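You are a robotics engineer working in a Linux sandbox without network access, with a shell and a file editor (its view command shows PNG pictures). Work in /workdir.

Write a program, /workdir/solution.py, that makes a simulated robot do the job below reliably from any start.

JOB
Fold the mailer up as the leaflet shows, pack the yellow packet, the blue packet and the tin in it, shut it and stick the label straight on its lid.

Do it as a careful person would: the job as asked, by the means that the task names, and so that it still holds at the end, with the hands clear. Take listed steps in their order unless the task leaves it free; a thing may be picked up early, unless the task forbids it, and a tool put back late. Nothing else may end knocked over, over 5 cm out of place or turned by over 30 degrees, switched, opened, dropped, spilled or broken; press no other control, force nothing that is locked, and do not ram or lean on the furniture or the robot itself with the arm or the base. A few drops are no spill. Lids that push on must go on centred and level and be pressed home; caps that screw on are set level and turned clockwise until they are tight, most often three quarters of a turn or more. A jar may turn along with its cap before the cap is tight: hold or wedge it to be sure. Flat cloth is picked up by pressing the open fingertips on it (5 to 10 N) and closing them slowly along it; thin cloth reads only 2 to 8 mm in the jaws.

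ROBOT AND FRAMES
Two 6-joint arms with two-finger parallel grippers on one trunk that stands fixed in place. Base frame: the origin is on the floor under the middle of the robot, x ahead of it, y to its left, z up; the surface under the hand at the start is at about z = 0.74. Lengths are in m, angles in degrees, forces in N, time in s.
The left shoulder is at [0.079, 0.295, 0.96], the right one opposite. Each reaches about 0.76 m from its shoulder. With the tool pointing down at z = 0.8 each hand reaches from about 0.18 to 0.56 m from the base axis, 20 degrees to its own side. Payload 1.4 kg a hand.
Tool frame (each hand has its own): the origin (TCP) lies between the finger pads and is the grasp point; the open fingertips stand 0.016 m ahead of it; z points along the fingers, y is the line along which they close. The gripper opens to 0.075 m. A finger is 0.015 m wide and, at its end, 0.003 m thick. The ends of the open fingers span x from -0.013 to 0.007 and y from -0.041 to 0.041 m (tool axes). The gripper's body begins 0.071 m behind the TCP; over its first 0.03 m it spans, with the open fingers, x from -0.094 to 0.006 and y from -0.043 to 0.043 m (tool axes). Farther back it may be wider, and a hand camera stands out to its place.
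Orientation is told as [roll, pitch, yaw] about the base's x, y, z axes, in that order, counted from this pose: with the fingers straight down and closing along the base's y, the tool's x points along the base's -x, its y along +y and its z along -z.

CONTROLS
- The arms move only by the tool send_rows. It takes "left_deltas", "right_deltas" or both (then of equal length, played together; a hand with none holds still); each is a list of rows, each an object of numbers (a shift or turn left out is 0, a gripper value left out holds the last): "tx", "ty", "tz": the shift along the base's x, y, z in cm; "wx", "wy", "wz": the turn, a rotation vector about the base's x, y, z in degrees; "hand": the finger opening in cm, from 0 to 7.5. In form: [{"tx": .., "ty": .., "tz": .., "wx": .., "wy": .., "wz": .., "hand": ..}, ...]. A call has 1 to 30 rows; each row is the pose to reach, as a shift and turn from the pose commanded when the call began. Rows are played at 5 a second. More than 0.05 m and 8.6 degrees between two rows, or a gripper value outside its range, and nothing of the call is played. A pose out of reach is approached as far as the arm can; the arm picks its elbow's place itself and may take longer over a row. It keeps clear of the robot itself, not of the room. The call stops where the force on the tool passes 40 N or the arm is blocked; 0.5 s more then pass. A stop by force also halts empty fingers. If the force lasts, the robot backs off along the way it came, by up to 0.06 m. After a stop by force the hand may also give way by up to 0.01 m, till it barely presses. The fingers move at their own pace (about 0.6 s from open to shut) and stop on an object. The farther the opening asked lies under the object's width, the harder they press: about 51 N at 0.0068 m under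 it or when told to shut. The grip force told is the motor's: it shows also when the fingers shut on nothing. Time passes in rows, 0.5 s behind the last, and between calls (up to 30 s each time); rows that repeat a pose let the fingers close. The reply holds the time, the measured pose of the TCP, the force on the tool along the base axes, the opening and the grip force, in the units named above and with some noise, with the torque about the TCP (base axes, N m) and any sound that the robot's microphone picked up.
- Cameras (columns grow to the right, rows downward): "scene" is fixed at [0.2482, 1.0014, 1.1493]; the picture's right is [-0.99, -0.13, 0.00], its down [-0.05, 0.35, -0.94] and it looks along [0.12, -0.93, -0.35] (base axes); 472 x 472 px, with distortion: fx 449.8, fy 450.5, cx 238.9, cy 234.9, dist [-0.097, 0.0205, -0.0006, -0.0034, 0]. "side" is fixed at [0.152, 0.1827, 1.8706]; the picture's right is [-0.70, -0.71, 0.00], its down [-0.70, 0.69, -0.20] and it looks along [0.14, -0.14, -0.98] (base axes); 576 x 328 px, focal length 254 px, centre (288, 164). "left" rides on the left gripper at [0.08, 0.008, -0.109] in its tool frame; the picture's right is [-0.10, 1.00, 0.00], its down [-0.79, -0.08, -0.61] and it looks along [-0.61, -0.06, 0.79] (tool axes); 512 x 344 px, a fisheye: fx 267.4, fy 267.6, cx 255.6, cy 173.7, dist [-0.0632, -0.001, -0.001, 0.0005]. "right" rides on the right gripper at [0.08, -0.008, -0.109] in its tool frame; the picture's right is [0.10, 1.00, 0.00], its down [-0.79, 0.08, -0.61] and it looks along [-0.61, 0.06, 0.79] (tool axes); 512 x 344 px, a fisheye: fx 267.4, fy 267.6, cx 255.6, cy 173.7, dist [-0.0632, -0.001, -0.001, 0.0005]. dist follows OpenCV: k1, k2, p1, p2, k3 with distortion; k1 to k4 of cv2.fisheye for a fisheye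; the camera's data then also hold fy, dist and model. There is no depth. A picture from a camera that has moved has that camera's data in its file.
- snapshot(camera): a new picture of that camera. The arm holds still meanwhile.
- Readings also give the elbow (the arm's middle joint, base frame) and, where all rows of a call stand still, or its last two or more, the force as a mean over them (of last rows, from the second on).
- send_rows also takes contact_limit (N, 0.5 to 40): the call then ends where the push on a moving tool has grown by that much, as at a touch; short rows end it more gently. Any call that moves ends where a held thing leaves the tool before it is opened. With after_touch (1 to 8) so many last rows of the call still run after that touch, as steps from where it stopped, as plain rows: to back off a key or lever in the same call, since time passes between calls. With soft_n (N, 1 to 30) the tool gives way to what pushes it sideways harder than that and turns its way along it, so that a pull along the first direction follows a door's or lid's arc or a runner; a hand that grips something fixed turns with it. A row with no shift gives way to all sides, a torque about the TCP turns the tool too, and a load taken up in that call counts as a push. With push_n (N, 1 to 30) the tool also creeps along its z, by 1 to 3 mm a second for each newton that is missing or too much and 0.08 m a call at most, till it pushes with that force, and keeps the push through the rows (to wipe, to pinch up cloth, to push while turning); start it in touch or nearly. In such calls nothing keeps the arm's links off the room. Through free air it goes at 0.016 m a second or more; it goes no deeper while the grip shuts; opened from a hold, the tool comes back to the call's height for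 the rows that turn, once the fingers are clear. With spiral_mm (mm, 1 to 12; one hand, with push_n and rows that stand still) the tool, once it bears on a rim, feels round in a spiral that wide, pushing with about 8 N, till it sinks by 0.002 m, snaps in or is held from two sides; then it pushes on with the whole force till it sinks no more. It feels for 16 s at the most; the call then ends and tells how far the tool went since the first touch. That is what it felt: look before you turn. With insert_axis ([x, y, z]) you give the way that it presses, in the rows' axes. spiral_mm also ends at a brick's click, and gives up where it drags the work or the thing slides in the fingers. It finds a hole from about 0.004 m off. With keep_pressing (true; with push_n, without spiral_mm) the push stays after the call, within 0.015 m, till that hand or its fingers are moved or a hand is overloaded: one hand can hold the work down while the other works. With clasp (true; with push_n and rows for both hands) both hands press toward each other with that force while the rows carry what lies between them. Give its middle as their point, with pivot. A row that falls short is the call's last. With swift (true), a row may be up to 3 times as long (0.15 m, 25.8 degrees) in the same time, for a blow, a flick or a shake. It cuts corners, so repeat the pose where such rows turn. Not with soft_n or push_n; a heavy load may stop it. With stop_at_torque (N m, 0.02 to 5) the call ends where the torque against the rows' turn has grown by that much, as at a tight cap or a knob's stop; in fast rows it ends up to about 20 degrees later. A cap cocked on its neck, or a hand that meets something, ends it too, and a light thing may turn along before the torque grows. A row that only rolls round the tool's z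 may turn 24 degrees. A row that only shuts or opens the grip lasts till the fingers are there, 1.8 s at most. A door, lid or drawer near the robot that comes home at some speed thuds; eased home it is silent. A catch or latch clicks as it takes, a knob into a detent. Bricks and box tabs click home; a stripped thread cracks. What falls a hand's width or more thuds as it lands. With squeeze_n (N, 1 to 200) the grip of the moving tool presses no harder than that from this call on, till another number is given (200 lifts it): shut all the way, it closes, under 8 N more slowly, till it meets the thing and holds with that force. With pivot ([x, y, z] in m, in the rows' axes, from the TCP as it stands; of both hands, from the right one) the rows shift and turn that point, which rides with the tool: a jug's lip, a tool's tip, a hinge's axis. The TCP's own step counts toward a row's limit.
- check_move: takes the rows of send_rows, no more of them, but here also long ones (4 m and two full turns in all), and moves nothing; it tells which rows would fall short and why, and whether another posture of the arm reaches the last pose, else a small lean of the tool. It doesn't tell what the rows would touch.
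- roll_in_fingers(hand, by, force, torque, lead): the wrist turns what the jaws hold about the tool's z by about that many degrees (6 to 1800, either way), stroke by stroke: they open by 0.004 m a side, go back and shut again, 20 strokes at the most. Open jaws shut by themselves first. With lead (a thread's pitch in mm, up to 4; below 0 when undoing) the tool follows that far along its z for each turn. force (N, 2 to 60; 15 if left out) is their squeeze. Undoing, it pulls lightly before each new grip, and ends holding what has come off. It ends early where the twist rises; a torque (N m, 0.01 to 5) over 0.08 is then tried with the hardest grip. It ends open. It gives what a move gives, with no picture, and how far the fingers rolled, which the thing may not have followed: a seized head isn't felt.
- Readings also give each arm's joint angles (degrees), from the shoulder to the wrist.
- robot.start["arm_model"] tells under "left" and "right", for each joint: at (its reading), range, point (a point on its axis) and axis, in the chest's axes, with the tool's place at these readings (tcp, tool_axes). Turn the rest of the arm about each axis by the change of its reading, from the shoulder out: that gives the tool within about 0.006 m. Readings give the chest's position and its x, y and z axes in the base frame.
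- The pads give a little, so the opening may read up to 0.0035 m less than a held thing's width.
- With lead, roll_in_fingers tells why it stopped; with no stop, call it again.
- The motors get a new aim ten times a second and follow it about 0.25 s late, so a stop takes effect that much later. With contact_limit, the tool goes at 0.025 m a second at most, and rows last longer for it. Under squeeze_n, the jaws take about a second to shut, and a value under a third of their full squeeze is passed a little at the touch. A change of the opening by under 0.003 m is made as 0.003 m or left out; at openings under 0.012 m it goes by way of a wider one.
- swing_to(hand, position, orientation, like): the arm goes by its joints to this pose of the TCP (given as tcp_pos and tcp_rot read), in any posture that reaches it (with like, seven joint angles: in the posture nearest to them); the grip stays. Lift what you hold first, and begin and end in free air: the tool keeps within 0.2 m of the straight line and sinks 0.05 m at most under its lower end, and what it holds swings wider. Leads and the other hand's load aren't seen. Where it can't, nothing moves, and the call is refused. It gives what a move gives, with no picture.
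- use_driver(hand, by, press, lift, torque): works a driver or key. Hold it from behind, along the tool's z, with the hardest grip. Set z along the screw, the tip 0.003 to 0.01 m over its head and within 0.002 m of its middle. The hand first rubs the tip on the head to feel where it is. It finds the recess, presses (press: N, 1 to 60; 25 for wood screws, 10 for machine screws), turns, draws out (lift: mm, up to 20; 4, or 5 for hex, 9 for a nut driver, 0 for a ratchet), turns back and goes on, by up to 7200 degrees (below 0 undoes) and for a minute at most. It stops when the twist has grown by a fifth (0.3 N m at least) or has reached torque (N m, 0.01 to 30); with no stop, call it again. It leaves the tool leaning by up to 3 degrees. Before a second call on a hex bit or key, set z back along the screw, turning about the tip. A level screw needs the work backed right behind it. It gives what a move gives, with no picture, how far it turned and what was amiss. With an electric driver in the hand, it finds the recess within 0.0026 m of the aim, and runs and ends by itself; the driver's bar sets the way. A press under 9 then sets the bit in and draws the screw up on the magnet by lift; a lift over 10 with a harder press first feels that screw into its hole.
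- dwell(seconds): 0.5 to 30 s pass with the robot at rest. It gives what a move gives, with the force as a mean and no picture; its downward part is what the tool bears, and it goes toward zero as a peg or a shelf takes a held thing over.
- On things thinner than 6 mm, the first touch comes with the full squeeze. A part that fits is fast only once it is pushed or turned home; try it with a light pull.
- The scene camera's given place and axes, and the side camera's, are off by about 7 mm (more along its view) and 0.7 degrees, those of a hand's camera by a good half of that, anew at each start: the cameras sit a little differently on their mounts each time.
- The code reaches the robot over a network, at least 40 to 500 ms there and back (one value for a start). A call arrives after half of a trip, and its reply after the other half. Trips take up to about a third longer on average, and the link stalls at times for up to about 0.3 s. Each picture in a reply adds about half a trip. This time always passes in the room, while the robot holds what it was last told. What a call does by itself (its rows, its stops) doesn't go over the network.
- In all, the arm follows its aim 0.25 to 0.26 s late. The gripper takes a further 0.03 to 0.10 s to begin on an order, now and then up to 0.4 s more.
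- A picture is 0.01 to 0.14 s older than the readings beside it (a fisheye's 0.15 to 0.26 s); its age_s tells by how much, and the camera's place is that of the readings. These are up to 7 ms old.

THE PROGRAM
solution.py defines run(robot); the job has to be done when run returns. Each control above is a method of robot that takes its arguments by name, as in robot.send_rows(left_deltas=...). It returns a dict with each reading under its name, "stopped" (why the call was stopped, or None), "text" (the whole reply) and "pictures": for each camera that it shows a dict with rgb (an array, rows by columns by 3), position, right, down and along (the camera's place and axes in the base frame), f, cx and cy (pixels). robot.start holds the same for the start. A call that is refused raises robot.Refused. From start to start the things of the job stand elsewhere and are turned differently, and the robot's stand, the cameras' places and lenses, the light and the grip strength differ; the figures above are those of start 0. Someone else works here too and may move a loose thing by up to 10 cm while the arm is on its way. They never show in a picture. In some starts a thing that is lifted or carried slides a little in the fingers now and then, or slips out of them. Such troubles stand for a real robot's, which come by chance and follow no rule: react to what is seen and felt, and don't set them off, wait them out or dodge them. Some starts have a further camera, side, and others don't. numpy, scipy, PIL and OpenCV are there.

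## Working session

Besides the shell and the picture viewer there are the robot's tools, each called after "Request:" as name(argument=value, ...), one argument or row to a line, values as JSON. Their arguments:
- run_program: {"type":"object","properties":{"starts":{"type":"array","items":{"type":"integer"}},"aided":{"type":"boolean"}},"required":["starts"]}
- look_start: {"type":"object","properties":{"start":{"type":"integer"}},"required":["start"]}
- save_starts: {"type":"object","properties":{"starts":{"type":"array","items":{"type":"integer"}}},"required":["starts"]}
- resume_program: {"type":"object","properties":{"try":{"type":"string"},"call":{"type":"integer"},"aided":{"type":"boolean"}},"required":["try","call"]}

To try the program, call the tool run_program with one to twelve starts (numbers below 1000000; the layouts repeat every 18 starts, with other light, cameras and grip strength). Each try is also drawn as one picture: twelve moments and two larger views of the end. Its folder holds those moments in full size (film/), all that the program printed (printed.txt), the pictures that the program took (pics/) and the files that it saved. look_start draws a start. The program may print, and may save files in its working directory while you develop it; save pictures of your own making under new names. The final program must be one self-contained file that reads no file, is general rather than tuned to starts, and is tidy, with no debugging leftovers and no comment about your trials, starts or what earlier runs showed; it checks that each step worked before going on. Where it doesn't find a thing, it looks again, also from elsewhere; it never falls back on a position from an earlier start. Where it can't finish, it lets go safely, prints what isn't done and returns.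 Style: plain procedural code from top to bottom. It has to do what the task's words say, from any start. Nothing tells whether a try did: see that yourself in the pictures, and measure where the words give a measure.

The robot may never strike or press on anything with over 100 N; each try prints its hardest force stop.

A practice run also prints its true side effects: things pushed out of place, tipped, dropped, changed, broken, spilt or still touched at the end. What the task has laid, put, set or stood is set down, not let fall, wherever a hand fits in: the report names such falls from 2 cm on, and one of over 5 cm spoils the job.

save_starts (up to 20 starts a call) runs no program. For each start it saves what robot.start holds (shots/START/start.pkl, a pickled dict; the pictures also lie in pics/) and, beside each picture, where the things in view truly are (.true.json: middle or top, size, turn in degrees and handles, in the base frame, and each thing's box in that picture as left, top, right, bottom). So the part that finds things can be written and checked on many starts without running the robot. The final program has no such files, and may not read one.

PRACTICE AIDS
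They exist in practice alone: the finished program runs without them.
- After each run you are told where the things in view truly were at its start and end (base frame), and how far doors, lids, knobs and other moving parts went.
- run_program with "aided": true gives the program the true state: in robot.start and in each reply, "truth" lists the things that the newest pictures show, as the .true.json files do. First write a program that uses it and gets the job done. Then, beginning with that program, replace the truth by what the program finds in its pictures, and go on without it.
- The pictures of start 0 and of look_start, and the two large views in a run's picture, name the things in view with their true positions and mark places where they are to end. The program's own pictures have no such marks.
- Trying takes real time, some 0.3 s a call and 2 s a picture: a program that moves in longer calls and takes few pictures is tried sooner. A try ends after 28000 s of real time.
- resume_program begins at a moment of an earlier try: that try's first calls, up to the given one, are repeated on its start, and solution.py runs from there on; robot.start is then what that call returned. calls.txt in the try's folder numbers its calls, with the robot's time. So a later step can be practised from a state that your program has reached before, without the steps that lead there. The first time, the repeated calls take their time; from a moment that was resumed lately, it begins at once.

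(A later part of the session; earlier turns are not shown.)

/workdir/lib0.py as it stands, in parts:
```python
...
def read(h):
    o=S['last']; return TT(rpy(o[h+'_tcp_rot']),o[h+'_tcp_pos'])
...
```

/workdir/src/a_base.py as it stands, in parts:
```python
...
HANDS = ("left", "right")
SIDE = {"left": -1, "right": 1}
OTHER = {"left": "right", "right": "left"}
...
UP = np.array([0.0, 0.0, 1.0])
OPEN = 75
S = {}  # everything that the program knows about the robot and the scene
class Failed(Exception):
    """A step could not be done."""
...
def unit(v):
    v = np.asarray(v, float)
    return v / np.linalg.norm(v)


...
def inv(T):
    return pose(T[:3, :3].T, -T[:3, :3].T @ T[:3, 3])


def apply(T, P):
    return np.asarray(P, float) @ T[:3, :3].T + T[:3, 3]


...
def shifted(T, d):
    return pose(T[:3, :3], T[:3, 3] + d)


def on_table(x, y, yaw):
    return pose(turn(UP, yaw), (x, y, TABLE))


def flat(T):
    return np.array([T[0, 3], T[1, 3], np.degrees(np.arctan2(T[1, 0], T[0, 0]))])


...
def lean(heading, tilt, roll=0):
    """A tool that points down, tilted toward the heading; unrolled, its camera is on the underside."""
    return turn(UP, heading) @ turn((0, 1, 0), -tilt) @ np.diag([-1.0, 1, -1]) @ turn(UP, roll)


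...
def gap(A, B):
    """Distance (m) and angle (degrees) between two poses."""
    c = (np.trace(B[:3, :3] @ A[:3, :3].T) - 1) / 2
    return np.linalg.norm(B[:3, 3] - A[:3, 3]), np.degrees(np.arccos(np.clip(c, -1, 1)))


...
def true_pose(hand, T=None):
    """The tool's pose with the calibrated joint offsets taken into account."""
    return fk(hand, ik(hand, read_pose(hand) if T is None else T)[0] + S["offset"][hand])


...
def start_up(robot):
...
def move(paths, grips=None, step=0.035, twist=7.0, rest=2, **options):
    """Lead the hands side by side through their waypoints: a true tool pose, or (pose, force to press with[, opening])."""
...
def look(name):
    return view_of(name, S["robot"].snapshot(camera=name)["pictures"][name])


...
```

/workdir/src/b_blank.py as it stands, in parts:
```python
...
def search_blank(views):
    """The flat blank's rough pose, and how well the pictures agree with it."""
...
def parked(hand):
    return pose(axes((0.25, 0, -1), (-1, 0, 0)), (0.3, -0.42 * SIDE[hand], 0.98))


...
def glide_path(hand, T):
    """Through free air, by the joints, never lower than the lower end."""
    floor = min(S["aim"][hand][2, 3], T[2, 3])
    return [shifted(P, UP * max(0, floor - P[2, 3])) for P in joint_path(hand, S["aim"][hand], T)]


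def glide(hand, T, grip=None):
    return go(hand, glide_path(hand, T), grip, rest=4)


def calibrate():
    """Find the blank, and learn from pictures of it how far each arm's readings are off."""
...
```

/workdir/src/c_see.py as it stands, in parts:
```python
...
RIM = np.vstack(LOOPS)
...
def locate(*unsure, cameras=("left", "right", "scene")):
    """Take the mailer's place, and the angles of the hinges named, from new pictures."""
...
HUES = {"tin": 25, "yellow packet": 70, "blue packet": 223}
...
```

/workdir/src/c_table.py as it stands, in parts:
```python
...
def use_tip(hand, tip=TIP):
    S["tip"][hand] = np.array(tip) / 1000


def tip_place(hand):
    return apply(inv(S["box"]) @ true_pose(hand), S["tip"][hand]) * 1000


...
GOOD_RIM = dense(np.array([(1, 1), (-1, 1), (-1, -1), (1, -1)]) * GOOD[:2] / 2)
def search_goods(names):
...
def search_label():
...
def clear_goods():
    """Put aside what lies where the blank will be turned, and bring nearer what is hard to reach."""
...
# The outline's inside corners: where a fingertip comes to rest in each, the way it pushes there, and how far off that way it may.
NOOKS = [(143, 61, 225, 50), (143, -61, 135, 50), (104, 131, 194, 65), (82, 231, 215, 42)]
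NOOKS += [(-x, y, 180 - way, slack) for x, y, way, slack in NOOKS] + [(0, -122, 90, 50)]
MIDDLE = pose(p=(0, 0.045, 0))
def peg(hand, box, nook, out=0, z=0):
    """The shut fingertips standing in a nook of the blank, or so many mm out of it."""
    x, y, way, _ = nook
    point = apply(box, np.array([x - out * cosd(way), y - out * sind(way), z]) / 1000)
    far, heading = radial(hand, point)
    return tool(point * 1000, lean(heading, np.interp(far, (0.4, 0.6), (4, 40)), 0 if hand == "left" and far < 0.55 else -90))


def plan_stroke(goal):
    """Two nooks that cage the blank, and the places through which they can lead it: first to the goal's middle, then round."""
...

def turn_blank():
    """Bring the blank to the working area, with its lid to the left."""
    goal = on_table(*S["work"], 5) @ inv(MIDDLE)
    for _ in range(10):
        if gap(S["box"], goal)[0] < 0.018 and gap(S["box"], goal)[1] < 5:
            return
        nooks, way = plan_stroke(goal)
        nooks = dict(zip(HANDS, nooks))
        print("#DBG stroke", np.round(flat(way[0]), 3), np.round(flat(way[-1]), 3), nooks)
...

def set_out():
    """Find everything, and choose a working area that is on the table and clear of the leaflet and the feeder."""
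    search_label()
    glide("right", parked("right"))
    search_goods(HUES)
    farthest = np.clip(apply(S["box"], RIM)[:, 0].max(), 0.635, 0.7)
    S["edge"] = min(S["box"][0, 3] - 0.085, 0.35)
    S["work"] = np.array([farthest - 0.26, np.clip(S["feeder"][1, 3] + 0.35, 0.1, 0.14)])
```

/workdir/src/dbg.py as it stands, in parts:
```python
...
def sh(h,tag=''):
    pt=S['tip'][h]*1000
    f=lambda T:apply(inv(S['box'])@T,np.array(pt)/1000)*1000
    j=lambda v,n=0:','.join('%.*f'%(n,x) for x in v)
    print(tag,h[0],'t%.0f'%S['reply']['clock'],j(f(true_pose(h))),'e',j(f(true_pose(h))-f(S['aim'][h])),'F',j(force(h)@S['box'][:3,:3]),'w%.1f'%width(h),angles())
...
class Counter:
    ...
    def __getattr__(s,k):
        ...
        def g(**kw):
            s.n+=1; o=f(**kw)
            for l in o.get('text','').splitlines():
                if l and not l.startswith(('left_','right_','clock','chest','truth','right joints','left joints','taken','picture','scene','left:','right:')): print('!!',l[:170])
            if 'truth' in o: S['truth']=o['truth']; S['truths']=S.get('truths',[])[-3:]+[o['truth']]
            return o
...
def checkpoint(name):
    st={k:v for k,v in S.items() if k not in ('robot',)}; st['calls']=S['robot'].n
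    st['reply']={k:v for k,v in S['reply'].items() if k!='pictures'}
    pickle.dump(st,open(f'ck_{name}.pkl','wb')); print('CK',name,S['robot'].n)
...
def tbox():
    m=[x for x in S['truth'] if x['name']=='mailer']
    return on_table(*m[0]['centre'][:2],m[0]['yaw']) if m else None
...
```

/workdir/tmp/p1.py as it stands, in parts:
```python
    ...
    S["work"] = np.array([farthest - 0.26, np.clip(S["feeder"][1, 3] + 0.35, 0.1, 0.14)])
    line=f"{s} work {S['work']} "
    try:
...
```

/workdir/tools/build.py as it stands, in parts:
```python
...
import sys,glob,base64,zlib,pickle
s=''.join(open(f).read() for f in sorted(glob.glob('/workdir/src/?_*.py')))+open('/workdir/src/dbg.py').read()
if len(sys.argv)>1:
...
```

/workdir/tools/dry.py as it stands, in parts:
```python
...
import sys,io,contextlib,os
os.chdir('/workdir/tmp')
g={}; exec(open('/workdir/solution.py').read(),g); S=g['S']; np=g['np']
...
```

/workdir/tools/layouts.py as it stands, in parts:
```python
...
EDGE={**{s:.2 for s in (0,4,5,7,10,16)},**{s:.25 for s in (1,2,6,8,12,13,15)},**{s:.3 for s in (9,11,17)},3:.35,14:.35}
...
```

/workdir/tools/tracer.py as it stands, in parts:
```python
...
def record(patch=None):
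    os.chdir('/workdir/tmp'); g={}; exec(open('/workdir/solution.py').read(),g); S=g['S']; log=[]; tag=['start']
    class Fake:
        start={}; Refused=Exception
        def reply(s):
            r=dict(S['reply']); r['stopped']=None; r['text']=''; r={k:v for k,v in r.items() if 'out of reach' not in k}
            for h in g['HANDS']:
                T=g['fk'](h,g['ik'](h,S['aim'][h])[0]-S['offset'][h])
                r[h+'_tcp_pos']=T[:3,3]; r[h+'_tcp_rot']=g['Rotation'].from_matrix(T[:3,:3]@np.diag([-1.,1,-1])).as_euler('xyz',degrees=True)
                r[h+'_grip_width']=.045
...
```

Request:
run_program(
  starts=[11,0,2,9],
  aided=true,
)

```text
start 11: the program ran to its end; ended at 384 s after 148 calls; force stops 0; side effects: none; picture: runs/061_start11/film.png
truly, at the start (base frame, m): mailer middle [0.533, -0.013, 0.741], turned 61.0 degrees; packet middle [0.494, 0.351, 0.748], turned 68.0 degrees; mailer inside top [0.53, -0.011, 0.743], turned 61.0 degrees; packet middle [0.715, 0.333, 0.748], turned 73.0 degrees; tin middle [0.676, 0.487, 0.748], turned 86.0 degrees; label middle [0.467, -0.322, 0.815], turned -115.0 degrees; label feeder middle [0.502, -0.339, 0.777], turned -115.0 degrees; mailer left inner wall middle [0.433, -0.193, 0.741], turned to 0.0 degrees (shut 90.0, open 0.0); mailer left wall top middle [0.452, -0.159, 0.741], turned to 0.0 degrees (shut 90.0, open 0.0); mailer left outer wall middle [0.471, -0.124, 0.741], turned to -0.0 degrees (shut 90.0, open 0.0)
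truly, at the end (base frame, m): mailer middle [0.434, 0.061, 0.742], turned 2.0 degrees; packet middle [0.385, 0.529, 0.748], turned 75.0 degrees; mailer inside top [0.434, 0.065, 0.743], turned 2.0 degrees; packet middle [0.526, 0.472, 0.748], turned 74.0 degrees; tin middle [0.466, 0.53, 0.748], turned 75.0 degrees; label middle [0.467, -0.322, 0.815], turned -115.0 degrees; mailer right back ear middle [0.542, 0.154, 0.742], turned to 0.0 degrees (shut 90.0, open 0.0); mailer front wall middle [0.438, -0.029, 0.742], turned to -0.0 degrees (shut 90.0, open 0.0); mailer right outer wall middle [0.562, 0.066, 0.742], turned to -0.0 degrees (shut 90.0, open 0.0); mailer right wall top middle [0.602, 0.067, 0.742], turned to 0.4 degrees (shut 90.0, open 0.0); mailer right inner wall middle [0.641, 0.069, 0.742], turned to -0.0 degrees (shut 90.0, open 0.0); mailer right lid wing middle [0.534, 0.244, 0.742], turned to 0.1 degrees (shut 90.0, open 0.0); mailer right front ear middle [0.549, -0.024, 0.742], turned to 0.1 degrees (shut 90.0, open 0.0); mailer left front ear middle [0.327, -0.033, 0.742], turned to 0.1 degrees (shut 90.0, open 0.0); mailer back wall middle [0.431, 0.151, 0.742], turned to 0.0 degrees (shut 90.0, open 0.0); mailer lid middle [0.427, 0.24, 0.742], turned to -0.0 degrees (shut 90.0, open 0.0)
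truly, parts that move: mailer left inner wall turns from 90 (shut) to 0 (open) degrees: 0 at the start, 0 to 0 on the way, 0 at the end; mailer left wall top turns from 90 (shut) to 0 (open) degrees: 0 at the start, 0 to 0 on the way, 0 at the end; mailer left outer wall turns from 90 (shut) to 0 (open) degrees: -0 at the start, -0.2 to -0 on the way, -0.2 at the end; mailer right lid wing turns from 90 (shut) to 0 (open) degrees: 0 at the start, 0 to 0.1 on the way, 0.1 at the end; mailer tuck flap turns from 90 (shut) to 0 (open) degrees: -0 at the start, -0 to -0 on the way, -0 at the end; mailer lid turns from 90 (shut) to 0 (open) degrees: -0 at the start, -0 to -0 on the way, -0 at the end; mailer right back ear turns from 90 (shut) to 0 (open) degrees: 0 at the start, 0 to 0.3 on the way, 0 at the end; mailer left back ear turns from 90 (shut) to 0 (open) degrees: 0 at the start, 0 to 0 on the way, 0 at the end
.343 73.142] err 7,5,-0.0
work [0.44 0.1 ] 0.35
see yellow packet [ 0.499  0.359 68.199] err 6,3,0.0
picked l t150 304,217,3 e -1,2,-2 F 0,-0,0 w0.0  |533 -13 741 61 t0
see yellow packet [ 0.541  0.272 70.974] err 4,5,-0.2
see blue packet [ 0.715  0.343 72.35 ] err 5,8,-0.8
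see yellow packet [ 0.544  0.272 70.71 ] err 5,2,-0.5
picked l t170 249,136,4 e -1,3,-1 F 0,-1,1 w44.4  |533 -13 741 61 t0
set l t181 408,401,5 e -3,4,-1 F -0,-0,4 w44.4  |533 -13 741 61 t0
see yellow packet [ 0.386  0.538 74.476] err 6,6,-0.7
see blue packet [ 0.707  0.345 72.181] err 5,16,-1.0
see tin [ 0.602  0.475 85.236] err 8,-0,0.0
see blue packet [ 0.719  0.342 73.301] err 6,4,0.1
see tin [ 0.519  0.452 85.365] err 6,2,0.2
see blue packet [ 0.716  0.342 72.897] err 5,7,-0.3
see tin [ 0.517  0.454 84.806] err 7,3,-0.4
picked l t240 396,245,2 e -0,1,-3 F -0,0,0 w45.5  |533 -13 741 61 t0
set l t248 446,329,2 e -3,2,-3 F 1,-1,4 w45.5  |533 -13 741 61 t0
see tin [ 0.468  0.539 75.069] err 7,5,-0.1
see yellow packet [ 0.388  0.538 75.069] err 7,5,-0.1
see blue packet [ 0.711  0.345 72.759] err 6,13,-0.4
see blue packet [ 0.635  0.341 71.565] err 6,0,0.4
see blue packet [ 0.549  0.338 70.71 ] err 5,1,-0.5
see blue packet [ 0.546  0.339 71.565] err 5,4,0.4
picked l t307 308,165,4 e -1,2,-2 F -0,1,1 w44.5  |533 -13 741 61 t0
set l t316 423,248,3 e -2,2,-3 F -2,1,3 w44.5  |533 -13 741 61 t0
see tin [ 0.47   0.54  74.982] err 7,3,-0.2
see blue packet [ 0.529  0.482 74.745] err 7,4,0.6
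CK clear 121
#DBG stroke [ 0.54  -0.011 61.189] [0.444 0.055 5.   ] {'left': (143, 61, 225, 50), 'right': (0, -122, 90, 50)}
LOC 1 t334 share 0.94 doubt 1.0 moved 1,-2,0 err 0.8,-1.6,0.0 t0 
caged l t342 136,56,3 e -7,-5,3 F 0,3,4 w0.0  |531 -12 742 61 t0
caged r t342 3,-121,-0 e 3,1,-0 F 0,-2,1 w0.0  |531 -12 742 61 t0
led l t353 134,34,6 e -7,1,6 F 1,1,3 w0.0  |433 69 742 13 t0
led r t353 -77,50,1 e 14,0,1 F 2,-1,-1 w0.0  |433 69 742 13 t0
LOC 2 t358 share 0.95 doubt 1.1 moved 5,12,7 err 1.3,-0.2,0.2 t0 
#DBG stroke [ 0.448  0.068 12.361] [0.444 0.055 5.   ] {'left': (143, 61, 225, 50), 'right': (0, -122, 90, 50)}
LOC 3 t366 share 0.95 doubt 1.1 moved -1,-1,-0 err 0.6,-1.0,0.0 t0 
caged l t374 148,67,3 e 5,6,3 F 2,2,3 w0.0  |440 69 742 12 t0
caged r t374 6,-113,2 e 6,9,2 F -1,-1,0 w0.0  |440 69 742 12 t0
led l t376 140,32,3 e -3,0,3 F -1,3,3 w0.0  |434 62 742 4 t0
led r t376 -18,-125,-1 e 3,7,-1 F 2,0,-1 w0.0  |434 62 742 4 t0
LOC 4 t382 share 0.95 doubt 1.1 moved -1,7,-2 err 1.8,-0.5,0.7 t0 
CK turned 148

start 0: the program crashed; ended at 339 s after 222 calls; force stops 0; side effects: none; picture: runs/061_start0/film.png
truly, at the start (base frame, m): mailer middle [0.37, -0.064, 0.741], turned -26.0 degrees; packet middle [0.37, 0.46, 0.748], turned -127.0 degrees; mailer inside top [0.372, -0.061, 0.743], turned -26.0 degrees; packet middle [0.317, 0.224, 0.748], turned 11.0 degrees; tin middle [0.525, 0.387, 0.748], turned 108.0 degrees; label middle [0.346, -0.384, 0.815], turned -119.0 degrees; mailer front wall middle [0.331, -0.145, 0.741], turned to 0.0 degrees (shut 90.0, open 0.0); mailer left front ear middle [0.231, -0.095, 0.741], turned to -0.0 degrees (shut 90.0, open 0.0); mailer left outer wall middle [0.256, -0.008, 0.741], turned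 to -0.0 degrees (shut 90.0, open 0.0); mailer right front ear middle [0.431, -0.194, 0.741], turned to -0.0 degrees (shut 90.0, open 0.0); mailer back wall middle [0.41, 0.017, 0.741], turned to -0.0 degrees (shut 90.0, open 0.0); mailer left lid wing middle [0.354, 0.143, 0.741], turned to 0.0 degrees (shut 90.0, open 0.0); mailer right outer wall middle [0.485, -0.121, 0.741], turned to -0.0 degrees (shut 90.0, open 0.0); mailer left wall top middle [0.22, 0.009, 0.741], turned to -0.0 degrees (shut 90.0, open 0.0); mailer left back ear middle [0.31, 0.065, 0.741], turned to 0.0 degrees (shut 90.0, open 0.0); mailer right back ear middle [0.51, -0.034, 0.741], turned to 0.0 degrees (shut 90.0, open 0.0)
truly, at the end (base frame, m): mailer middle [0.398, 0.078, 0.742], turned 1.0 degrees; packet middle [0.309, 0.536, 0.748], turned -103.0 degrees; mailer inside top [0.398, 0.082, 0.743], turned 1.0 degrees; packet middle [0.47, 0.543, 0.748], turned 77.0 degrees; tin middle [0.387, 0.536, 0.748], turned 77.0 degrees; label middle [0.346, -0.384, 0.815], turned -119.0 degrees; mailer right back ear middle [0.507, 0.17, 0.742], turned to -0.0 degrees (shut 90.0, open 0.0); mailer front wall middle [0.4, -0.012, 0.742], turned to -0.0 degrees (shut 90.0, open 0.0); mailer right outer wall middle [0.525, 0.082, 0.742], turned to 0.0 degrees (shut 90.0, open 0.0); mailer right wall top middle [0.565, 0.083, 0.742], turned to 0.2 degrees (shut 90.0, open 0.0); mailer right inner wall middle [0.605, 0.084, 0.742], turned to -0.0 degrees (shut 90.0, open 0.0); mailer right lid wing middle [0.5, 0.26, 0.742], turned to 0.0 degrees (shut 90.0, open 0.0); mailer left front ear middle [0.289, -0.013, 0.742], turned to 0.1 degrees (shut 90.0, open 0.0); mailer right front ear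 middle [0.512, -0.008, 0.742], turned to 0.1 degrees (shut 90.0, open 0.0); mailer back wall middle [0.396, 0.169, 0.742], turned to 0.0 degrees (shut 90.0, open 0.0); mailer lid middle [0.394, 0.258, 0.742], turned to -0.0 degrees (shut 90.0, open 0.0)
truly, parts that move: mailer front wall turns from 90 (shut) to 0 (open) degrees: 0 at the start, -0.1 to 0 on the way, -0 at the end; mailer left front ear turns from 90 (shut) to 0 (open) degrees: -0 at the start, -0 to 0.1 on the way, 0.1 at the end; mailer left outer wall turns from 90 (shut) to 0 (open) degrees: -0 at the start, -0 to -0 on the way, 0 at the end; mailer right front ear turns from 90 (shut) to 0 (open) degrees: -0 at the start, -0 to 0.1 on the way, 0.1 at the end; mailer back wall turns from 90 (shut) to 0 (open) degrees: -0 at the start, -0 to 0.1 on the way, 0 at the end; mailer left lid wing turns from 90 (shut) to 0 (open) degrees: 0 at the start, 0 to 0 on the way, 0 at the end; mailer right outer wall turns from 90 (shut) to 0 (open) degrees: -0 at the start, -0 to -0 on the way, 0 at the end; mailer left wall top turns from 90 (shut) to 0 (open) degrees: -0 at the start, -0 to -0 on the way, -0 at the end
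moved 11,14,-5 err 0.6,0.1,0.2 t0 
#DBG stroke [ 0.389  0.07  -0.452] [0.379 0.055 5.   ] {'left': (143, 61, 225, 50), 'right': (0, -122, 90, 50)}
LOC 13 t288 share 0.94 doubt 1.1 moved -1,1,0 err -0.0,1.0,0.2 t0 
caged l t294 147,61,3 e 4,0,3 F 3,1,3 w0.0  |403 89 742 0 t0
caged r t294 7,-115,1 e 7,7,1 F -1,-2,0 w0.0  |403 89 742 0 t0
led l t295 133,50,6 e 6,-8,6 F 1,-0,2 w0.0  |396 78 742 1 t0
led r t295 3,-128,1 e 1,9,1 F -3,-2,2 w0.0  |396 78 742 1 t0
LOC 14 t298 share 0.95 doubt 1.1 moved 12,14,-5 err 0.2,0.6,0.4 t0 
#DBG stroke [ 0.39   0.07  -0.155] [0.379 0.055 5.   ] {'left': (143, 61, 225, 50), 'right': (0, -122, 90, 50)}
LOC 15 t301 share 0.94 doubt 1.1 moved -0,1,0 err -0.3,1.1,0.5 t0 
caged l t307 147,61,3 e 4,0,3 F 2,2,2 w0.0  |403 89 742 0 t0
caged r t307 7,-115,1 e 7,7,1 F -2,-2,1 w0.0  |403 89 742 0 t0
led l t309 135,50,6 e 8,-8,6 F 1,1,3 w0.0  |396 79 742 0 t0
led r t309 1,-128,1 e 1,9,1 F -3,-2,2 w0.0  |396 79 742 0 t0
LOC 16 t312 share 0.95 doubt 1.1 moved 11,14,-5 err 0.3,0.5,0.3 t0 
#DBG stroke [ 0.389  0.07  -0.295] [0.379 0.055 5.   ] {'left': (143, 61, 225, 50), 'right': (0, -122, 90, 50)}
LOC 17 t314 share 0.94 doubt 1.1 moved -1,1,0 err -0.3,1.2,0.4 t0 
caged l t320 146,61,3 e 3,-0,3 F 3,1,2 w0.0  |401 89 742 0 t0
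caged r t320 6,-115,1 e 6,7,1 F -1,-2,1 w0.0  |401 89 742 0 t0
led l t322 136,50,6 e 8,-8,6 F 2,-0,2 w0.0  |396 78 742 1 t0
led r t322 4,-129,1 e 2,9,1 F -3,-2,1 w0.0  |396 78 742 1 t0
LOC 18 t325 share 0.95 doubt 1.1 moved 11,12,-5 err 0.7,0.4,0.5 t0 
#DBG stroke [ 0.389  0.068 -0.081] [0.379 0.055 5.   ] {'left': (143, 61, 225, 50), 'right': (0, -122, 90, 50)}
LOC 19 t328 share 0.95 doubt 1.0 moved 0,-0,0 err 1.1,0.2,0.6 t0 
caged l t333 146,61,4 e 3,0,4 F 1,2,2 w0.0  |403 87 742 0 t0
caged r t333 6,-114,1 e 6,8,1 F -2,-3,1 w0.0  |403 87 742 0 t0
led l t335 134,52,6 e 7,-8,6 F 2,-0,2 w0.0  |397 77 742 1 t0
led r t335 3,-126,1 e 3,8,1 F -3,-2,2 w0.0  |397 77 742 1 t0
LOC 20 t338 share 0.95 doubt 1.1 moved 12,12,-5 err 0.3,0.6,0.7 t0 
Traceback (most recent call last):
  File "solution.py", line 1549, in run
    turn_blank(); checkpoint('turned')
    ~~~~~~~~~~^^
  File "solution.py", line 1081, in turn_blank
    raise Failed("the blank could not be turned")
<run_path>.Failed: the blank could not be turned

start 2: the program ran to its end; ended at 253 s after 115 calls; force stops 1, the hardest at 40 N; side effects: none; picture: runs/061_start2/film.png
truly, at the start (base frame, m): mailer middle [0.485, -0.043, 0.741], turned 144.0 degrees; packet middle [0.451, 0.376, 0.748], turned -130.0 degrees; mailer inside top [0.483, -0.046, 0.743], turned 144.0 degrees; packet middle [0.408, 0.208, 0.748], turned 30.0 degrees; tin middle [0.603, 0.389, 0.748], turned 175.0 degrees; label middle [0.405, -0.336, 0.815], turned -126.0 degrees; label feeder middle [0.436, -0.358, 0.777], turned -126.0 degrees; mailer tuck flap middle [0.331, -0.258, 0.741], turned to -0.0 degrees (shut 90.0, open 0.0); mailer left lid wing middle [0.468, -0.251, 0.741], turned to 0.0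 degrees (shut 90.0, open 0.0); mailer lid middle [0.381, -0.189, 0.741], turned to -0.0 degrees (shut 90.0, open 0.0); mailer right lid wing middle [0.294, -0.127, 0.741], turned to 0.0 degrees (shut 90.0, open 0.0); mailer back wall middle [0.432, -0.117, 0.741], turned to -0.0 degrees (shut 90.0, open 0.0); mailer left back ear middle [0.524, -0.18, 0.741], turned to 0.0 degrees (shut 90.0, open 0.0); mailer right back ear middle [0.342, -0.051, 0.741], turned to 0.0 degrees (shut 90.0, open 0.0)
truly, at the end (base frame, m): mailer middle [0.352, -0.043, 0.742], turned 136.0 degrees; packet middle [0.382, 0.534, 0.748], turned -103.0 degrees; mailer inside top [0.349, -0.046, 0.743], turned 136.0 degrees; packet middle [0.522, 0.477, 0.748], turned 77.0 degrees; tin middle [0.462, 0.533, 0.748], turned -104.0 degrees; label middle [0.405, -0.336, 0.815], turned -126.0 degrees; mailer left front ear middle [0.494, -0.057, 0.742], turned to 0.0 degrees (shut 90.0, open 0.0); mailer left outer wall middle [0.444, -0.132, 0.742], turned to -0.0 degrees (shut 90.0, open 0.0); mailer left wall top middle [0.472, -0.159, 0.742], turned to 0.0 degrees (shut 90.0, open 0.0); mailer front wall middle [0.415, 0.022, 0.742], turned to 0.0 degrees (shut 90.0, open 0.0); mailer left inner wall middle [0.5, -0.187, 0.742], turned to 0.0 degrees (shut 90.0, open 0.0); mailer left back ear middle [0.37, -0.185, 0.742], turned to 0.0 degrees (shut 90.0, open 0.0); mailer back wall middle [0.289, -0.108, 0.742], turned to -0.0 degrees (shut 90.0, open 0.0); mailer right front ear middle [0.334, 0.098, 0.742], turned to 0.0 degrees (shut 90.0, open 0.0); mailer right outer wall middle [0.26, 0.046, 0.742], turned to 0.0 degrees (shut 90.0, open 0.0); mailer left lid wing middle [0.304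, -0.246, 0.742], turned to 0.0 degrees (shut 90.0, open 0.0)
truly, parts that move: mailer tuck flap turns from 90 (shut) to 0 (open) degrees: -0 at the start, -0 to -0 on the way, -0 at the end; mailer left lid wing turns from 90 (shut) to 0 (open) degrees: 0 at the start, 0 to 0 on the way, 0 at the end; mailer lid turns from 90 (shut) to 0 (open) degrees: -0 at the start, -0 to -0 on the way, -0 at the end; mailer right lid wing turns from 90 (shut) to 0 (open) degrees: 0 at the start, 0 to 0 on the way, 0 at the end; mailer back wall turns from 90 (shut) to 0 (open) degrees: -0 at the start, -0 to -0 on the way, -0 at the end; mailer left back ear turns from 90 (shut) to 0 (open) degrees: 0 at the start, 0 to 0 on the way, 0 at the end; mailer right back ear turns from 90 (shut) to 0 (open) degrees: 0 at the start, 0 to 0 on the way, 0 at the end; mailer right inner wall turns from 90 (shut) to 0 (open) degrees: 0 at the start, 0 to 0 on the way, -0 at the end
,-4 F 0,-0,0 w45.5  |485 -43 741 144 t0
set l t163 365,-458,2 e 2,3,-4 F -1,-0,4 w45.5  |485 -43 741 144 t0
see tin [ 0.47   0.539 74.876] err -9,-2,-0.7
see yellow packet [ 0.392  0.542 75.964] err -11,-0,-0.6
see blue packet [ 0.415  0.209 28.523] err 4,2,-1.1
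picked l t178 211,-162,3 e 1,0,-2 F -1,-0,0 w44.5  |485 -43 741 144 t0
set l t186 281,-448,4 e 2,1,-2 F 0,1,3 w44.5  |485 -43 741 144 t0
see tin [ 0.473  0.538 75.069] err -9,1,-0.5
see blue packet [ 0.531  0.482 75.619] err 9,0,-1.0
CK clear 87
#DBG stroke [  0.488  -0.047 143.584] [ 0.462  0.061 29.747] {'left': (143, -61, 135, 50), 'right': (-143, -61, 45, 50)}
LOC 1 t203 share 0.94 doubt 0.9 moved 1,-1,-0 err 1.0,-0.6,-0.1 t0 
caged l t209 144,-65,-0 e 1,-4,-0 F 3,-1,2 w0.0  |484 -46 742 144 t0
caged r t209 -143,-66,2 e 0,-5,2 F -3,-3,-0 w0.0  |484 -46 742 144 t0
!! stops so far: 1, the hardest at 40 N
!! stopped in row 16 (left hand): the force on the tool passed its limit at 40 N (the readings are from after the stop); the commanded pose is now the measured one
#DBG stop left stopped in row 16 (left hand): the force on the tool passed its limit at 40 N (the readings are from after the stop); the commanded pose is now the measured one []
#DBG stop right stopped in row 16 (left hand): the force on the tool passed its limit at 40 N (the readings are from after the stop); the commanded pose is now the measured one []
led l t226 22,-224,1 e 0,0,0 F -2,-1,-0 w0.0  |400 -33 741 138 t0
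led r t226 23,39,5 e 0,0,0 F 0,-1,-1 w0.0  |400 -33 741 138 t0
!! stops so far: 1, the hardest at 40 N
!! stops so far: 1, the hardest at 40 N
LOC 2 t232 share 0.17 doubt 13.9 moved -66,26,24 err 53.5,-70.8,-83.6 t0 
#DBG stroke [ 0.462  0.061 29.747] [0.444 0.055 5.   ] {'left': (143, 61, 225, 50), 'right': (0, -122, 90, 50)}
!! stops so far: 1, the hardest at 40 N
LOC 3 t238 share 0.10 doubt 6.1 moved -108,-41,27 err 2.7,-11.3,-80.8 t0 
!! stops so far: 1, the hardest at 40 N
!! stops so far: 1, the hardest at 40 N
!! stops so far: 1, the hardest at 40 N
caged l t244 144,67,1 e 1,6,1 F -0,5,4 w0.0  |378 -27 741 141 t0
caged r t244 4,-114,4 e 4,8,4 F -1,-0,1 w0.0  |378 -27 741 141 t0
!! stops so far: 1, the hardest at 40 N
led l t248 134,38,1 e -3,38,1 F -2,9,9 w0.0  |356 -34 742 139 t0
led r t248 -55,-96,3 e 15,11,3 F 1,-0,1 w0.0  |356 -34 742 139 t0
!! stops so far: 1, the hardest at 40 N
!! stops so far: 1, the hardest at 40 N
LOC 4 t253 share 0.08 doubt 15.4 moved -44,-40,-5 err 5.7,-74.5,-136.0 t0 
CK turned 115

start 9: the program ran to its end; ended at 216 s after 105 calls; force stops 1, the hardest at 40 N; side effects: none; picture: runs/061_start9/film.png
truly, at the start (base frame, m): mailer middle [0.433, 0.127, 0.741], turned 149.0 degrees; packet middle [0.364, 0.468, 0.748], turned 77.0 degrees; mailer inside top [0.431, 0.124, 0.743], turned 149.0 degrees; packet middle [0.577, 0.328, 0.748], turned 157.0 degrees; tin middle [0.524, 0.553, 0.748], turned 32.0 degrees; label middle [0.372, -0.199, 0.815], turned -118.0 degrees; label feeder middle [0.406, -0.217, 0.777], turned -118.0 degrees; mailer right front ear middle [0.383, 0.261, 0.741], turned to -0.0 degrees (shut 90.0, open 0.0); mailer right inner wall middle [0.256, 0.233, 0.741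], turned to -0.0 degrees (shut 90.0, open 0.0); mailer right wall top middle [0.289, 0.213, 0.741], turned to -0.0 degrees (shut 90.0, open 0.0); mailer right outer wall middle [0.324, 0.193, 0.741], turned to -0.0 degrees (shut 90.0, open 0.0); mailer tuck flap middle [0.297, -0.1, 0.741], turned to -0.0 degrees (shut 90.0, open 0.0); mailer front wall middle [0.479, 0.204, 0.741], turned to -0.0 degrees (shut 90.0, open 0.0); mailer right back ear middle [0.292, 0.108, 0.741], turned to -0.0 degrees (shut 90.0, open 0.0); mailer left lid wing middle [0.432, -0.081, 0.741], turned to 0.0 degrees (shut 90.0, open 0.0); mailer lid middle [0.341, -0.027, 0.741], turned to -0.0 degrees (shut 90.0, open 0.0)
truly, at the end (base frame, m): mailer middle [0.378, 0.07, 0.742], turned 116.0 degrees; packet middle [0.395, 0.52, 0.748], turned 74.0 degrees; mailer inside top [0.374, 0.068, 0.743], turned 116.0 degrees; packet middle [0.548, 0.482, 0.748], turned -151.0 degrees; tin middle [0.524, 0.553, 0.748], turned 32.0 degrees; label middle [0.372, -0.199, 0.815], turned -118.0 degrees; mailer left outer wall middle [0.434, -0.045, 0.742], turned to -0.0 degrees (shut 90.0, open 0.0); mailer left wall top middle [0.452, -0.08, 0.742], turned to 0.1 degrees (shut 90.0, open 0.0); mailer left back ear middle [0.348, -0.07, 0.742], turned to 0.1 degrees (shut 90.0, open 0.0); mailer left inner wall middle [0.469, -0.115, 0.742], turned to 0.0 degrees (shut 90.0, open 0.0); mailer front wall middle [0.459, 0.11, 0.742], turned to 0.1 degrees (shut 90.0, open 0.0); mailer left front ear middle [0.507, 0.009, 0.742], turned to 0.0 degrees (shut 90.0, open 0.0); mailer back wall middle [0.297, 0.03, 0.741], turned to -0.0 degrees (shut 90.0, open 0.0); mailer right front ear middle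 [0.409, 0.209, 0.742], turned to 0.1 degrees (shut 90.0, open 0.0); label feeder middle [0.406, -0.217, 0.777], turned -118.0 degrees; mailer left lid wing middle [0.265, -0.105, 0.74], turned to 0.9 degrees (shut 90.0, open 0.0)
truly, parts that move: mailer right front ear turns from 90 (shut) to 0 (open) degrees: -0 at the start, -0 to 0.1 on the way, 0.1 at the end; mailer right inner wall turns from 90 (shut) to 0 (open) degrees: -0 at the start, -0 to -0 on the way, -0 at the end; mailer right wall top turns from 90 (shut) to 0 (open) degrees: -0 at the start, -0 to -0 on the way, 0 at the end; mailer right outer wall turns from 90 (shut) to 0 (open) degrees: -0 at the start, -0 to -0 on the way, 0 at the end; mailer tuck flap turns from 90 (shut) to 0 (open) degrees: -0 at the start, -0 to -0 on the way, -0 at the end; mailer front wall turns from 90 (shut) to 0 (open) degrees: -0 at the start, -0.1 to 0.1 on the way, 0.1 at the end; mailer right back ear turns from 90 (shut) to 0 (open) degrees: -0 at the start, -0 to -0 on the way, 0 at the end; mailer left lid wing turns from 90 (shut) to 0 (open) degrees: 0 at the start, 0 to 0.9 on the way, 0.9 at the end
|433 127 741 149 t0
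see tin [ 0.518  0.572 33.389] err 6,5,-0.0
see yellow packet [ 0.39   0.537 75.174] err 9,0,-0.2
see blue packet [  0.572   0.349 158.749] err 5,-7,0.3
see blue packet [  0.58    0.341 158.629] err -5,-3,0.2
picked l t147 -25,-250,6 e -0,-0,0 F 1,1,1 w44.5  |433 127 741 149 t0
set l t156 84,-374,6 e 4,-0,1 F 2,3,4 w44.5  |433 127 741 149 t0
see tin [ 0.522  0.572 33.69 ] err 10,3,0.3
see blue packet [ 0.548  0.499 29.859] err -8,-1,-0.5
CK clear 78
#DBG stroke [  0.435   0.136 150.4  ] [ 0.453  0.13  77.7  ] {'left': (0, -122, 90, 50), 'right': (-143, 61, -45, 50)}
LOC 1 t172 share 0.91 doubt 1.1 moved -0,-2,-0 err -0.4,-2.4,-0.2 t0 
caged l t178 -4,-127,4 e -4,-5,4 F -1,-3,2 w0.0  |430 130 742 150 t0
caged r t178 -140,59,1 e 3,-2,1 F -1,3,2 w0.0  |430 130 742 150 t0
!! stops so far: 1, the hardest at 40 N
!! stopped in row 29 (left hand): the force on the tool passed its limit at 40 N (the readings are from after the stop); the commanded pose is now the measured one
#DBG stop left stopped in row 29 (left hand): the force on the tool passed its limit at 40 N (the readings are from after the stop); the commanded pose is now the measured one []
#DBG stop right stopped in row 29 (left hand): the force on the tool passed its limit at 40 N (the readings are from after the stop); the commanded pose is now the measured one []
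led l t184 -70,-103,6 e 0,0,0 F 3,1,-0 w0.0  |419 114 742 137 t0
led r t184 -54,123,5 e 0,0,0 F -1,-3,-1 w0.0  |419 114 742 137 t0
!! stops so far: 1, the hardest at 40 N
!! stops so far: 1, the hardest at 40 N
LOC 2 t191 share 0.11 doubt 3.2 moved -62,83,-29 err 14.0,53.0,-78.2 t0 
#DBG stroke [ 0.453  0.13  77.7  ] [0.413 0.095 5.   ] {'left': (143, 61, 225, 50), 'right': (0, -122, 90, 50)}
!! stops so far: 1, the hardest at 40 N
LOC 3 t197 share 0.11 doubt 1.8 moved -76,17,-21 err -45.6,20.9,-71.2 t0 
!! stops so far: 1, the hardest at 40 N
!! stops so far: 1, the hardest at 40 N
!! stops so far: 1, the hardest at 40 N
caged l t204 144,70,2 e 1,9,2 F 2,4,4 w0.0  |406 99 742 126 t0
caged r t204 7,-120,3 e 7,2,3 F 2,-4,0 w0.0  |406 99 742 126 t0
!! stops so far: 1, the hardest at 40 N
!! stops so far: 1, the hardest at 40 N
led l t212 85,-16,2 e 27,71,2 F 6,8,14 w0.0  |378 70 742 116 t0
led r t212 -142,-10,3 e 18,-5,3 F 1,-1,-0 w0.0  |378 70 742 116 t0
!! stops so far: 1, the hardest at 40 N
!! stops so far: 1, the hardest at 40 N
LOC 4 t216 share 0.17 doubt 2.1 moved -117,-80,5 err -28.0,102.5,-107.8 t0 
CK turned 105
```

```bash
cd /workdir
python3 - <<'EOF'
p='/workdir/src/c_table.py'; s=open(p).read()
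s=s.replace('''NOOKS = [(143, 61, 225, 50), (143, -61, 135, 50), (104, 131, 194, 65), (82, 231, 215, 42)]
NOOKS += [(-x, y, 180 - way, slack) for x, y, way, slack in NOOKS] + [(0, -122, 90, 50)]''','''NOOKS = [(143, 61, 225, 32), (143, -61, 135, 32), (104, 131, 194, 58), (82, 231, 215, 26)]
NOOKS += [(-x, y, 180 - way, slack) for x, y, way, slack in NOOKS] + [(0, -122, 90, 42)]''')
s=s.replace('''lean(heading, np.interp(far, (0.4, 0.6), (4, 40)), 0 if hand == "left" and far < 0.55 else -90))''','''lean(heading, np.interp(far, (0.4, 0.6), (8, 40)), 90 * SIDE[hand]))''')
a=s.index('def turn_blank'); b=s.index('def set_out')
s=s[:a]+'''def find_blank():
    for attempt in range(3):
        if locate():
            return
        if attempt:
            move({hand: glide_path(hand, parked(hand)) for hand in HANDS}, dict.fromkeys(HANDS, OPEN), rest=4)
        S["box"] = search_blank([look("scene"), look("left"), look("right")])[0]
    if not locate():
        raise Failed("the blank is not to be seen")


def turn_blank():
    """Bring the blank to the working area, with its lid to the left."""
    goal = on_table(*S["work"], 5) @ inv(MIDDLE)
    for _ in range(10):
        if gap(S["box"], goal)[0] < 0.022 and gap(S["box"], goal)[1] < 6:
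            return
        nooks, way = plan_stroke(goal)
        nooks, floor = dict(zip(HANDS, nooks)), dict.fromkeys(HANDS, 0)
        print("#DBG stroke", np.round(flat(way[0]), 3), np.round(flat(way[-1]), 3), nooks)

        def pegs(boxes, out, z, inward=0, down=0):
            toward = {h: unit(np.r_[np.subtract(nooks[OTHER[h]], nooks[h])[:2], 0]) for h in HANDS}
            return {h: [(peg(h, box, nooks[h], out, z + floor[h]), inward * box[:3, :3] @ toward[h] - down * UP) for box in boxes] for h in HANDS}

        for hand in HANDS:
            use_tip(hand)
        move({h: glide_path(h, peg(h, S["box"], nooks[h], 22, 70)) for h in HANDS}, dict.fromkeys(HANDS, 0), rest=4)
        find_blank()
        if gap(S["box"], way[0])[0] > 0.012 or gap(S["box"], way[0])[1] > 5:
            continue
        move(pegs([S["box"]], 22, 10), step=0.02, rest=0)
        move(pegs([S["box"]], 22, 0, 0, 2), step=0.003)
        floor = {hand: tip_place(hand)[2] for hand in HANDS}
        print("#DBG floor", floor)
        move(pegs([S["box"]], 0, 0, 0.6, 0.8), step=0.005)
        sh("left", "caged")  #DBG
        sh("right", "caged")  #DBG
        for i in range(1, len(way), 5):
            if not move(pegs(way[i:i + 5], 0, 0, 0.6, 0.8), step=0.009, rest=1):
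                break
            S["box"] = way[i:i + 5][-1]
            sh("left", "led")  #DBG
            sh("right", "led")  #DBG
            if max(gap(S["aim"][hand], true_pose(hand))[0] for hand in HANDS) > 0.025:
                break
        move({hand: [shifted(true_pose(hand), UP * z) for z in (0.01, 0.1)] for hand in HANDS}, step=0.02, rest=4)
        find_blank()
    raise Failed("the blank could not be turned")


'''+s[b:]
open(p,'w').write(s)
p='/workdir/src/dbg.py'; s=open(p).read()
s=s.replace("'right joints','left joints',","'right joints','left joints','stops so far',")
s+='''
import builtins
def print(*a,**k):
    if __import__('os').environ.get('DRY'): return builtins.print(*a,**k)
    with open('log.txt','a') as f: builtins.print(*a,file=f,**k)
def guarded(f):
    import traceback
    try: f()
    except Exception as e: print(traceback.format_exc()[-700:]); builtins.print('FAILED',repr(e)[:150],'t',S['reply']['clock'])
'''
open(p,'w').write(s)
EOF
sed -i "s/^os.chdir('\/workdir\/tmp')/os.chdir('\/workdir\/tmp'); os.environ['DRY']='1'/" tools/dry.py; sed -i "s/os.chdir('\/workdir\/tmp'); g={}/os.chdir('\/workdir\/tmp'); os.environ['DRY']='1'; g={}/" tools/tracer.py
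python3 tmp/p1.py | sed 's/ t[0-9].*|/ |/' | cut -c1-150
```

```text
0 work [0.375 0.1  ]  | 17:5 feeder 112 0.2s
1 work [0.375 0.1  ]  | 19:89 FAILED the blank cannot be turned from where it lies 0.2s
2 work [0.44 0.1 ]  | 30:65 14:5 feeder 3 0.3s
3 work [0.44 0.1 ]  | 21:-39 9:-5 4:5 feeder 56 0.3s
4 work [0.4 0.1]  | 31:5 feeder 36 0.3s
5 work [0.383 0.1  ]  | 6:5 feeder 123 0.1s
6 work [0.44 0.1 ]  | 30:5 feeder 0 0.2s
7 work [0.375 0.1  ]  | 21:-34 10:5 feeder 127 0.3s
8 work [0.44 0.1 ]  | 20:0 feeder 98 0.2s
9 work [0.405 0.14 ]  | 19:79 17:5 feeder 17 0.2s
10 work [0.375 0.1  ]  | 16:-35 10:5 feeder 28 0.3s
11 work [0.435 0.1  ]  | 21:5 feeder 19 0.2s
12 work [0.375 0.1  ]  | 6:94 FAILED the blank cannot be turned from where it lies 0.1s
13 work [0.44 0.1 ]  | 14:-4 4:5 feeder 113 0.2s
14 work [0.44 0.1 ]  | 18:-38 9:-4 4:5 feeder 16 0.2s
15 work [0.44 0.1 ]  | 23:-72 16:-5 4:5 feeder 31 0.3s
16 work [0.375 0.116]  | 16:5 feeder 39 0.2s
17 work [0.433 0.1  ]  HOOK | 19:5 feeder 75 0.1s
```

```bash
cd /workdir; python3 - <<'EOF'
p='/workdir/src/c_table.py'; s=open(p).read()
a=s.index('def set_out')
s=s[:a]+'''def choose_work_area():
    """The table reaches at least as near as the things on it, and it is free at least as far as the blank."""
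    nearest = [apply(place, GOOD_RIM)[:, 0].min() for place in S["goods"].values()]
    S["edge"] = min(*nearest, S["feeder"][0, 3] - 0.03, S["box"][0, 3] - 0.085, (S["box"] @ MIDDLE)[0, 3] - 0.1, 0.35)
    farthest = np.clip(apply(S["box"], RIM)[:, 0].max(), 0.635, 0.7)
    S["work"] = np.array([max(farthest - 0.26, S["edge"] + 0.085), np.clip(S["feeder"][1, 3] + 0.35, 0.1, 0.14)])


def set_out():
    search_label()
    glide("right", parked("right"))
    search_goods(HUES)
    choose_work_area()
'''
open(p,'w').write(s)
p='/workdir/tmp/p1.py'; s=open(p).read()
a=s.index('    farthest ='); b=s.index('    line=f"{s}')
s=s[:a]+'    choose_work_area()\n'+s[b:].replace("work {S['work']} ","work {S['work']} edge {S['edge']-EDGE[s]:.3f} ")
open(p,'w').write(s)
EOF
python3 tmp/p1.py | sed 's/ t[0-9].*|/ |/' | cut -c1-150
cat > exp.py <<'EOF'
def run(robot):
    start_up(Counter(robot)); S['truth']=robot.start.get('truth'); t0=tbox()
    def job():
        calibrate(); S['tcorr']=S['box']@inv(t0); print('tcorr',flat(inv(t0)@S['box']),'t',S['reply']['clock']); checkpoint('cal')
        set_out(); print('work',S['work'],S['edge'])
        clear_goods(); checkpoint('clear')
        turn_blank(); checkpoint('turned')
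    guarded(job)
EOF
```

```text
0 work [0.375 0.1  ] edge 0.056  | 17:5 feeder 112 0.3s
1 work [0.378 0.1  ] edge 0.043  | 23:69 15:5 feeder 132 0.3s
2 work [0.44 0.1 ] edge 0.096  | 30:65 14:5 feeder 3 0.2s
3 work [0.44 0.1 ] edge 0.000  | 21:-39 9:-5 4:5 feeder 56 0.2s
4 work [0.4 0.1] edge 0.072  | 31:5 feeder 36 0.3s
5 work [0.383 0.1  ] edge 0.036  | 6:5 feeder 123 0.1s
6 work [0.44 0.1 ] edge 0.073  | 30:5 feeder 0 0.2s
7 work [0.375 0.1  ] edge 0.027  | 21:-34 10:5 feeder 127 0.3s
8 work [0.44 0.1 ] edge 0.035  | 21:5 feeder 98 0.2s
9 work [0.405 0.14 ] edge 0.010  | 22:65 14:5 feeder 17 0.2s
10 work [0.375 0.1  ] edge 0.033  | 16:-35 10:5 feeder 28 0.2s
11 work [0.435 0.1  ] edge 0.050  | 21:5 feeder 19 0.2s
12 work [0.375 0.1  ] edge 0.039  | 19:30 7:5 feeder 151 0.2s
13 work [0.44 0.1 ] edge 0.037  | 16:5 feeder 113 0.3s
14 work [0.44 0.1 ] edge 0.000  | 18:-38 9:-4 4:5 feeder 16 0.2s
15 work [0.44 0.1 ] edge 0.031  | 23:-72 18:5 feeder 31 0.3s
16 work [0.375 0.116] edge 0.056  | 16:5 feeder 39 0.2s
17 work [0.433 0.1  ] edge 0.041  HOOK | 19:5 feeder 75 0.2s
```

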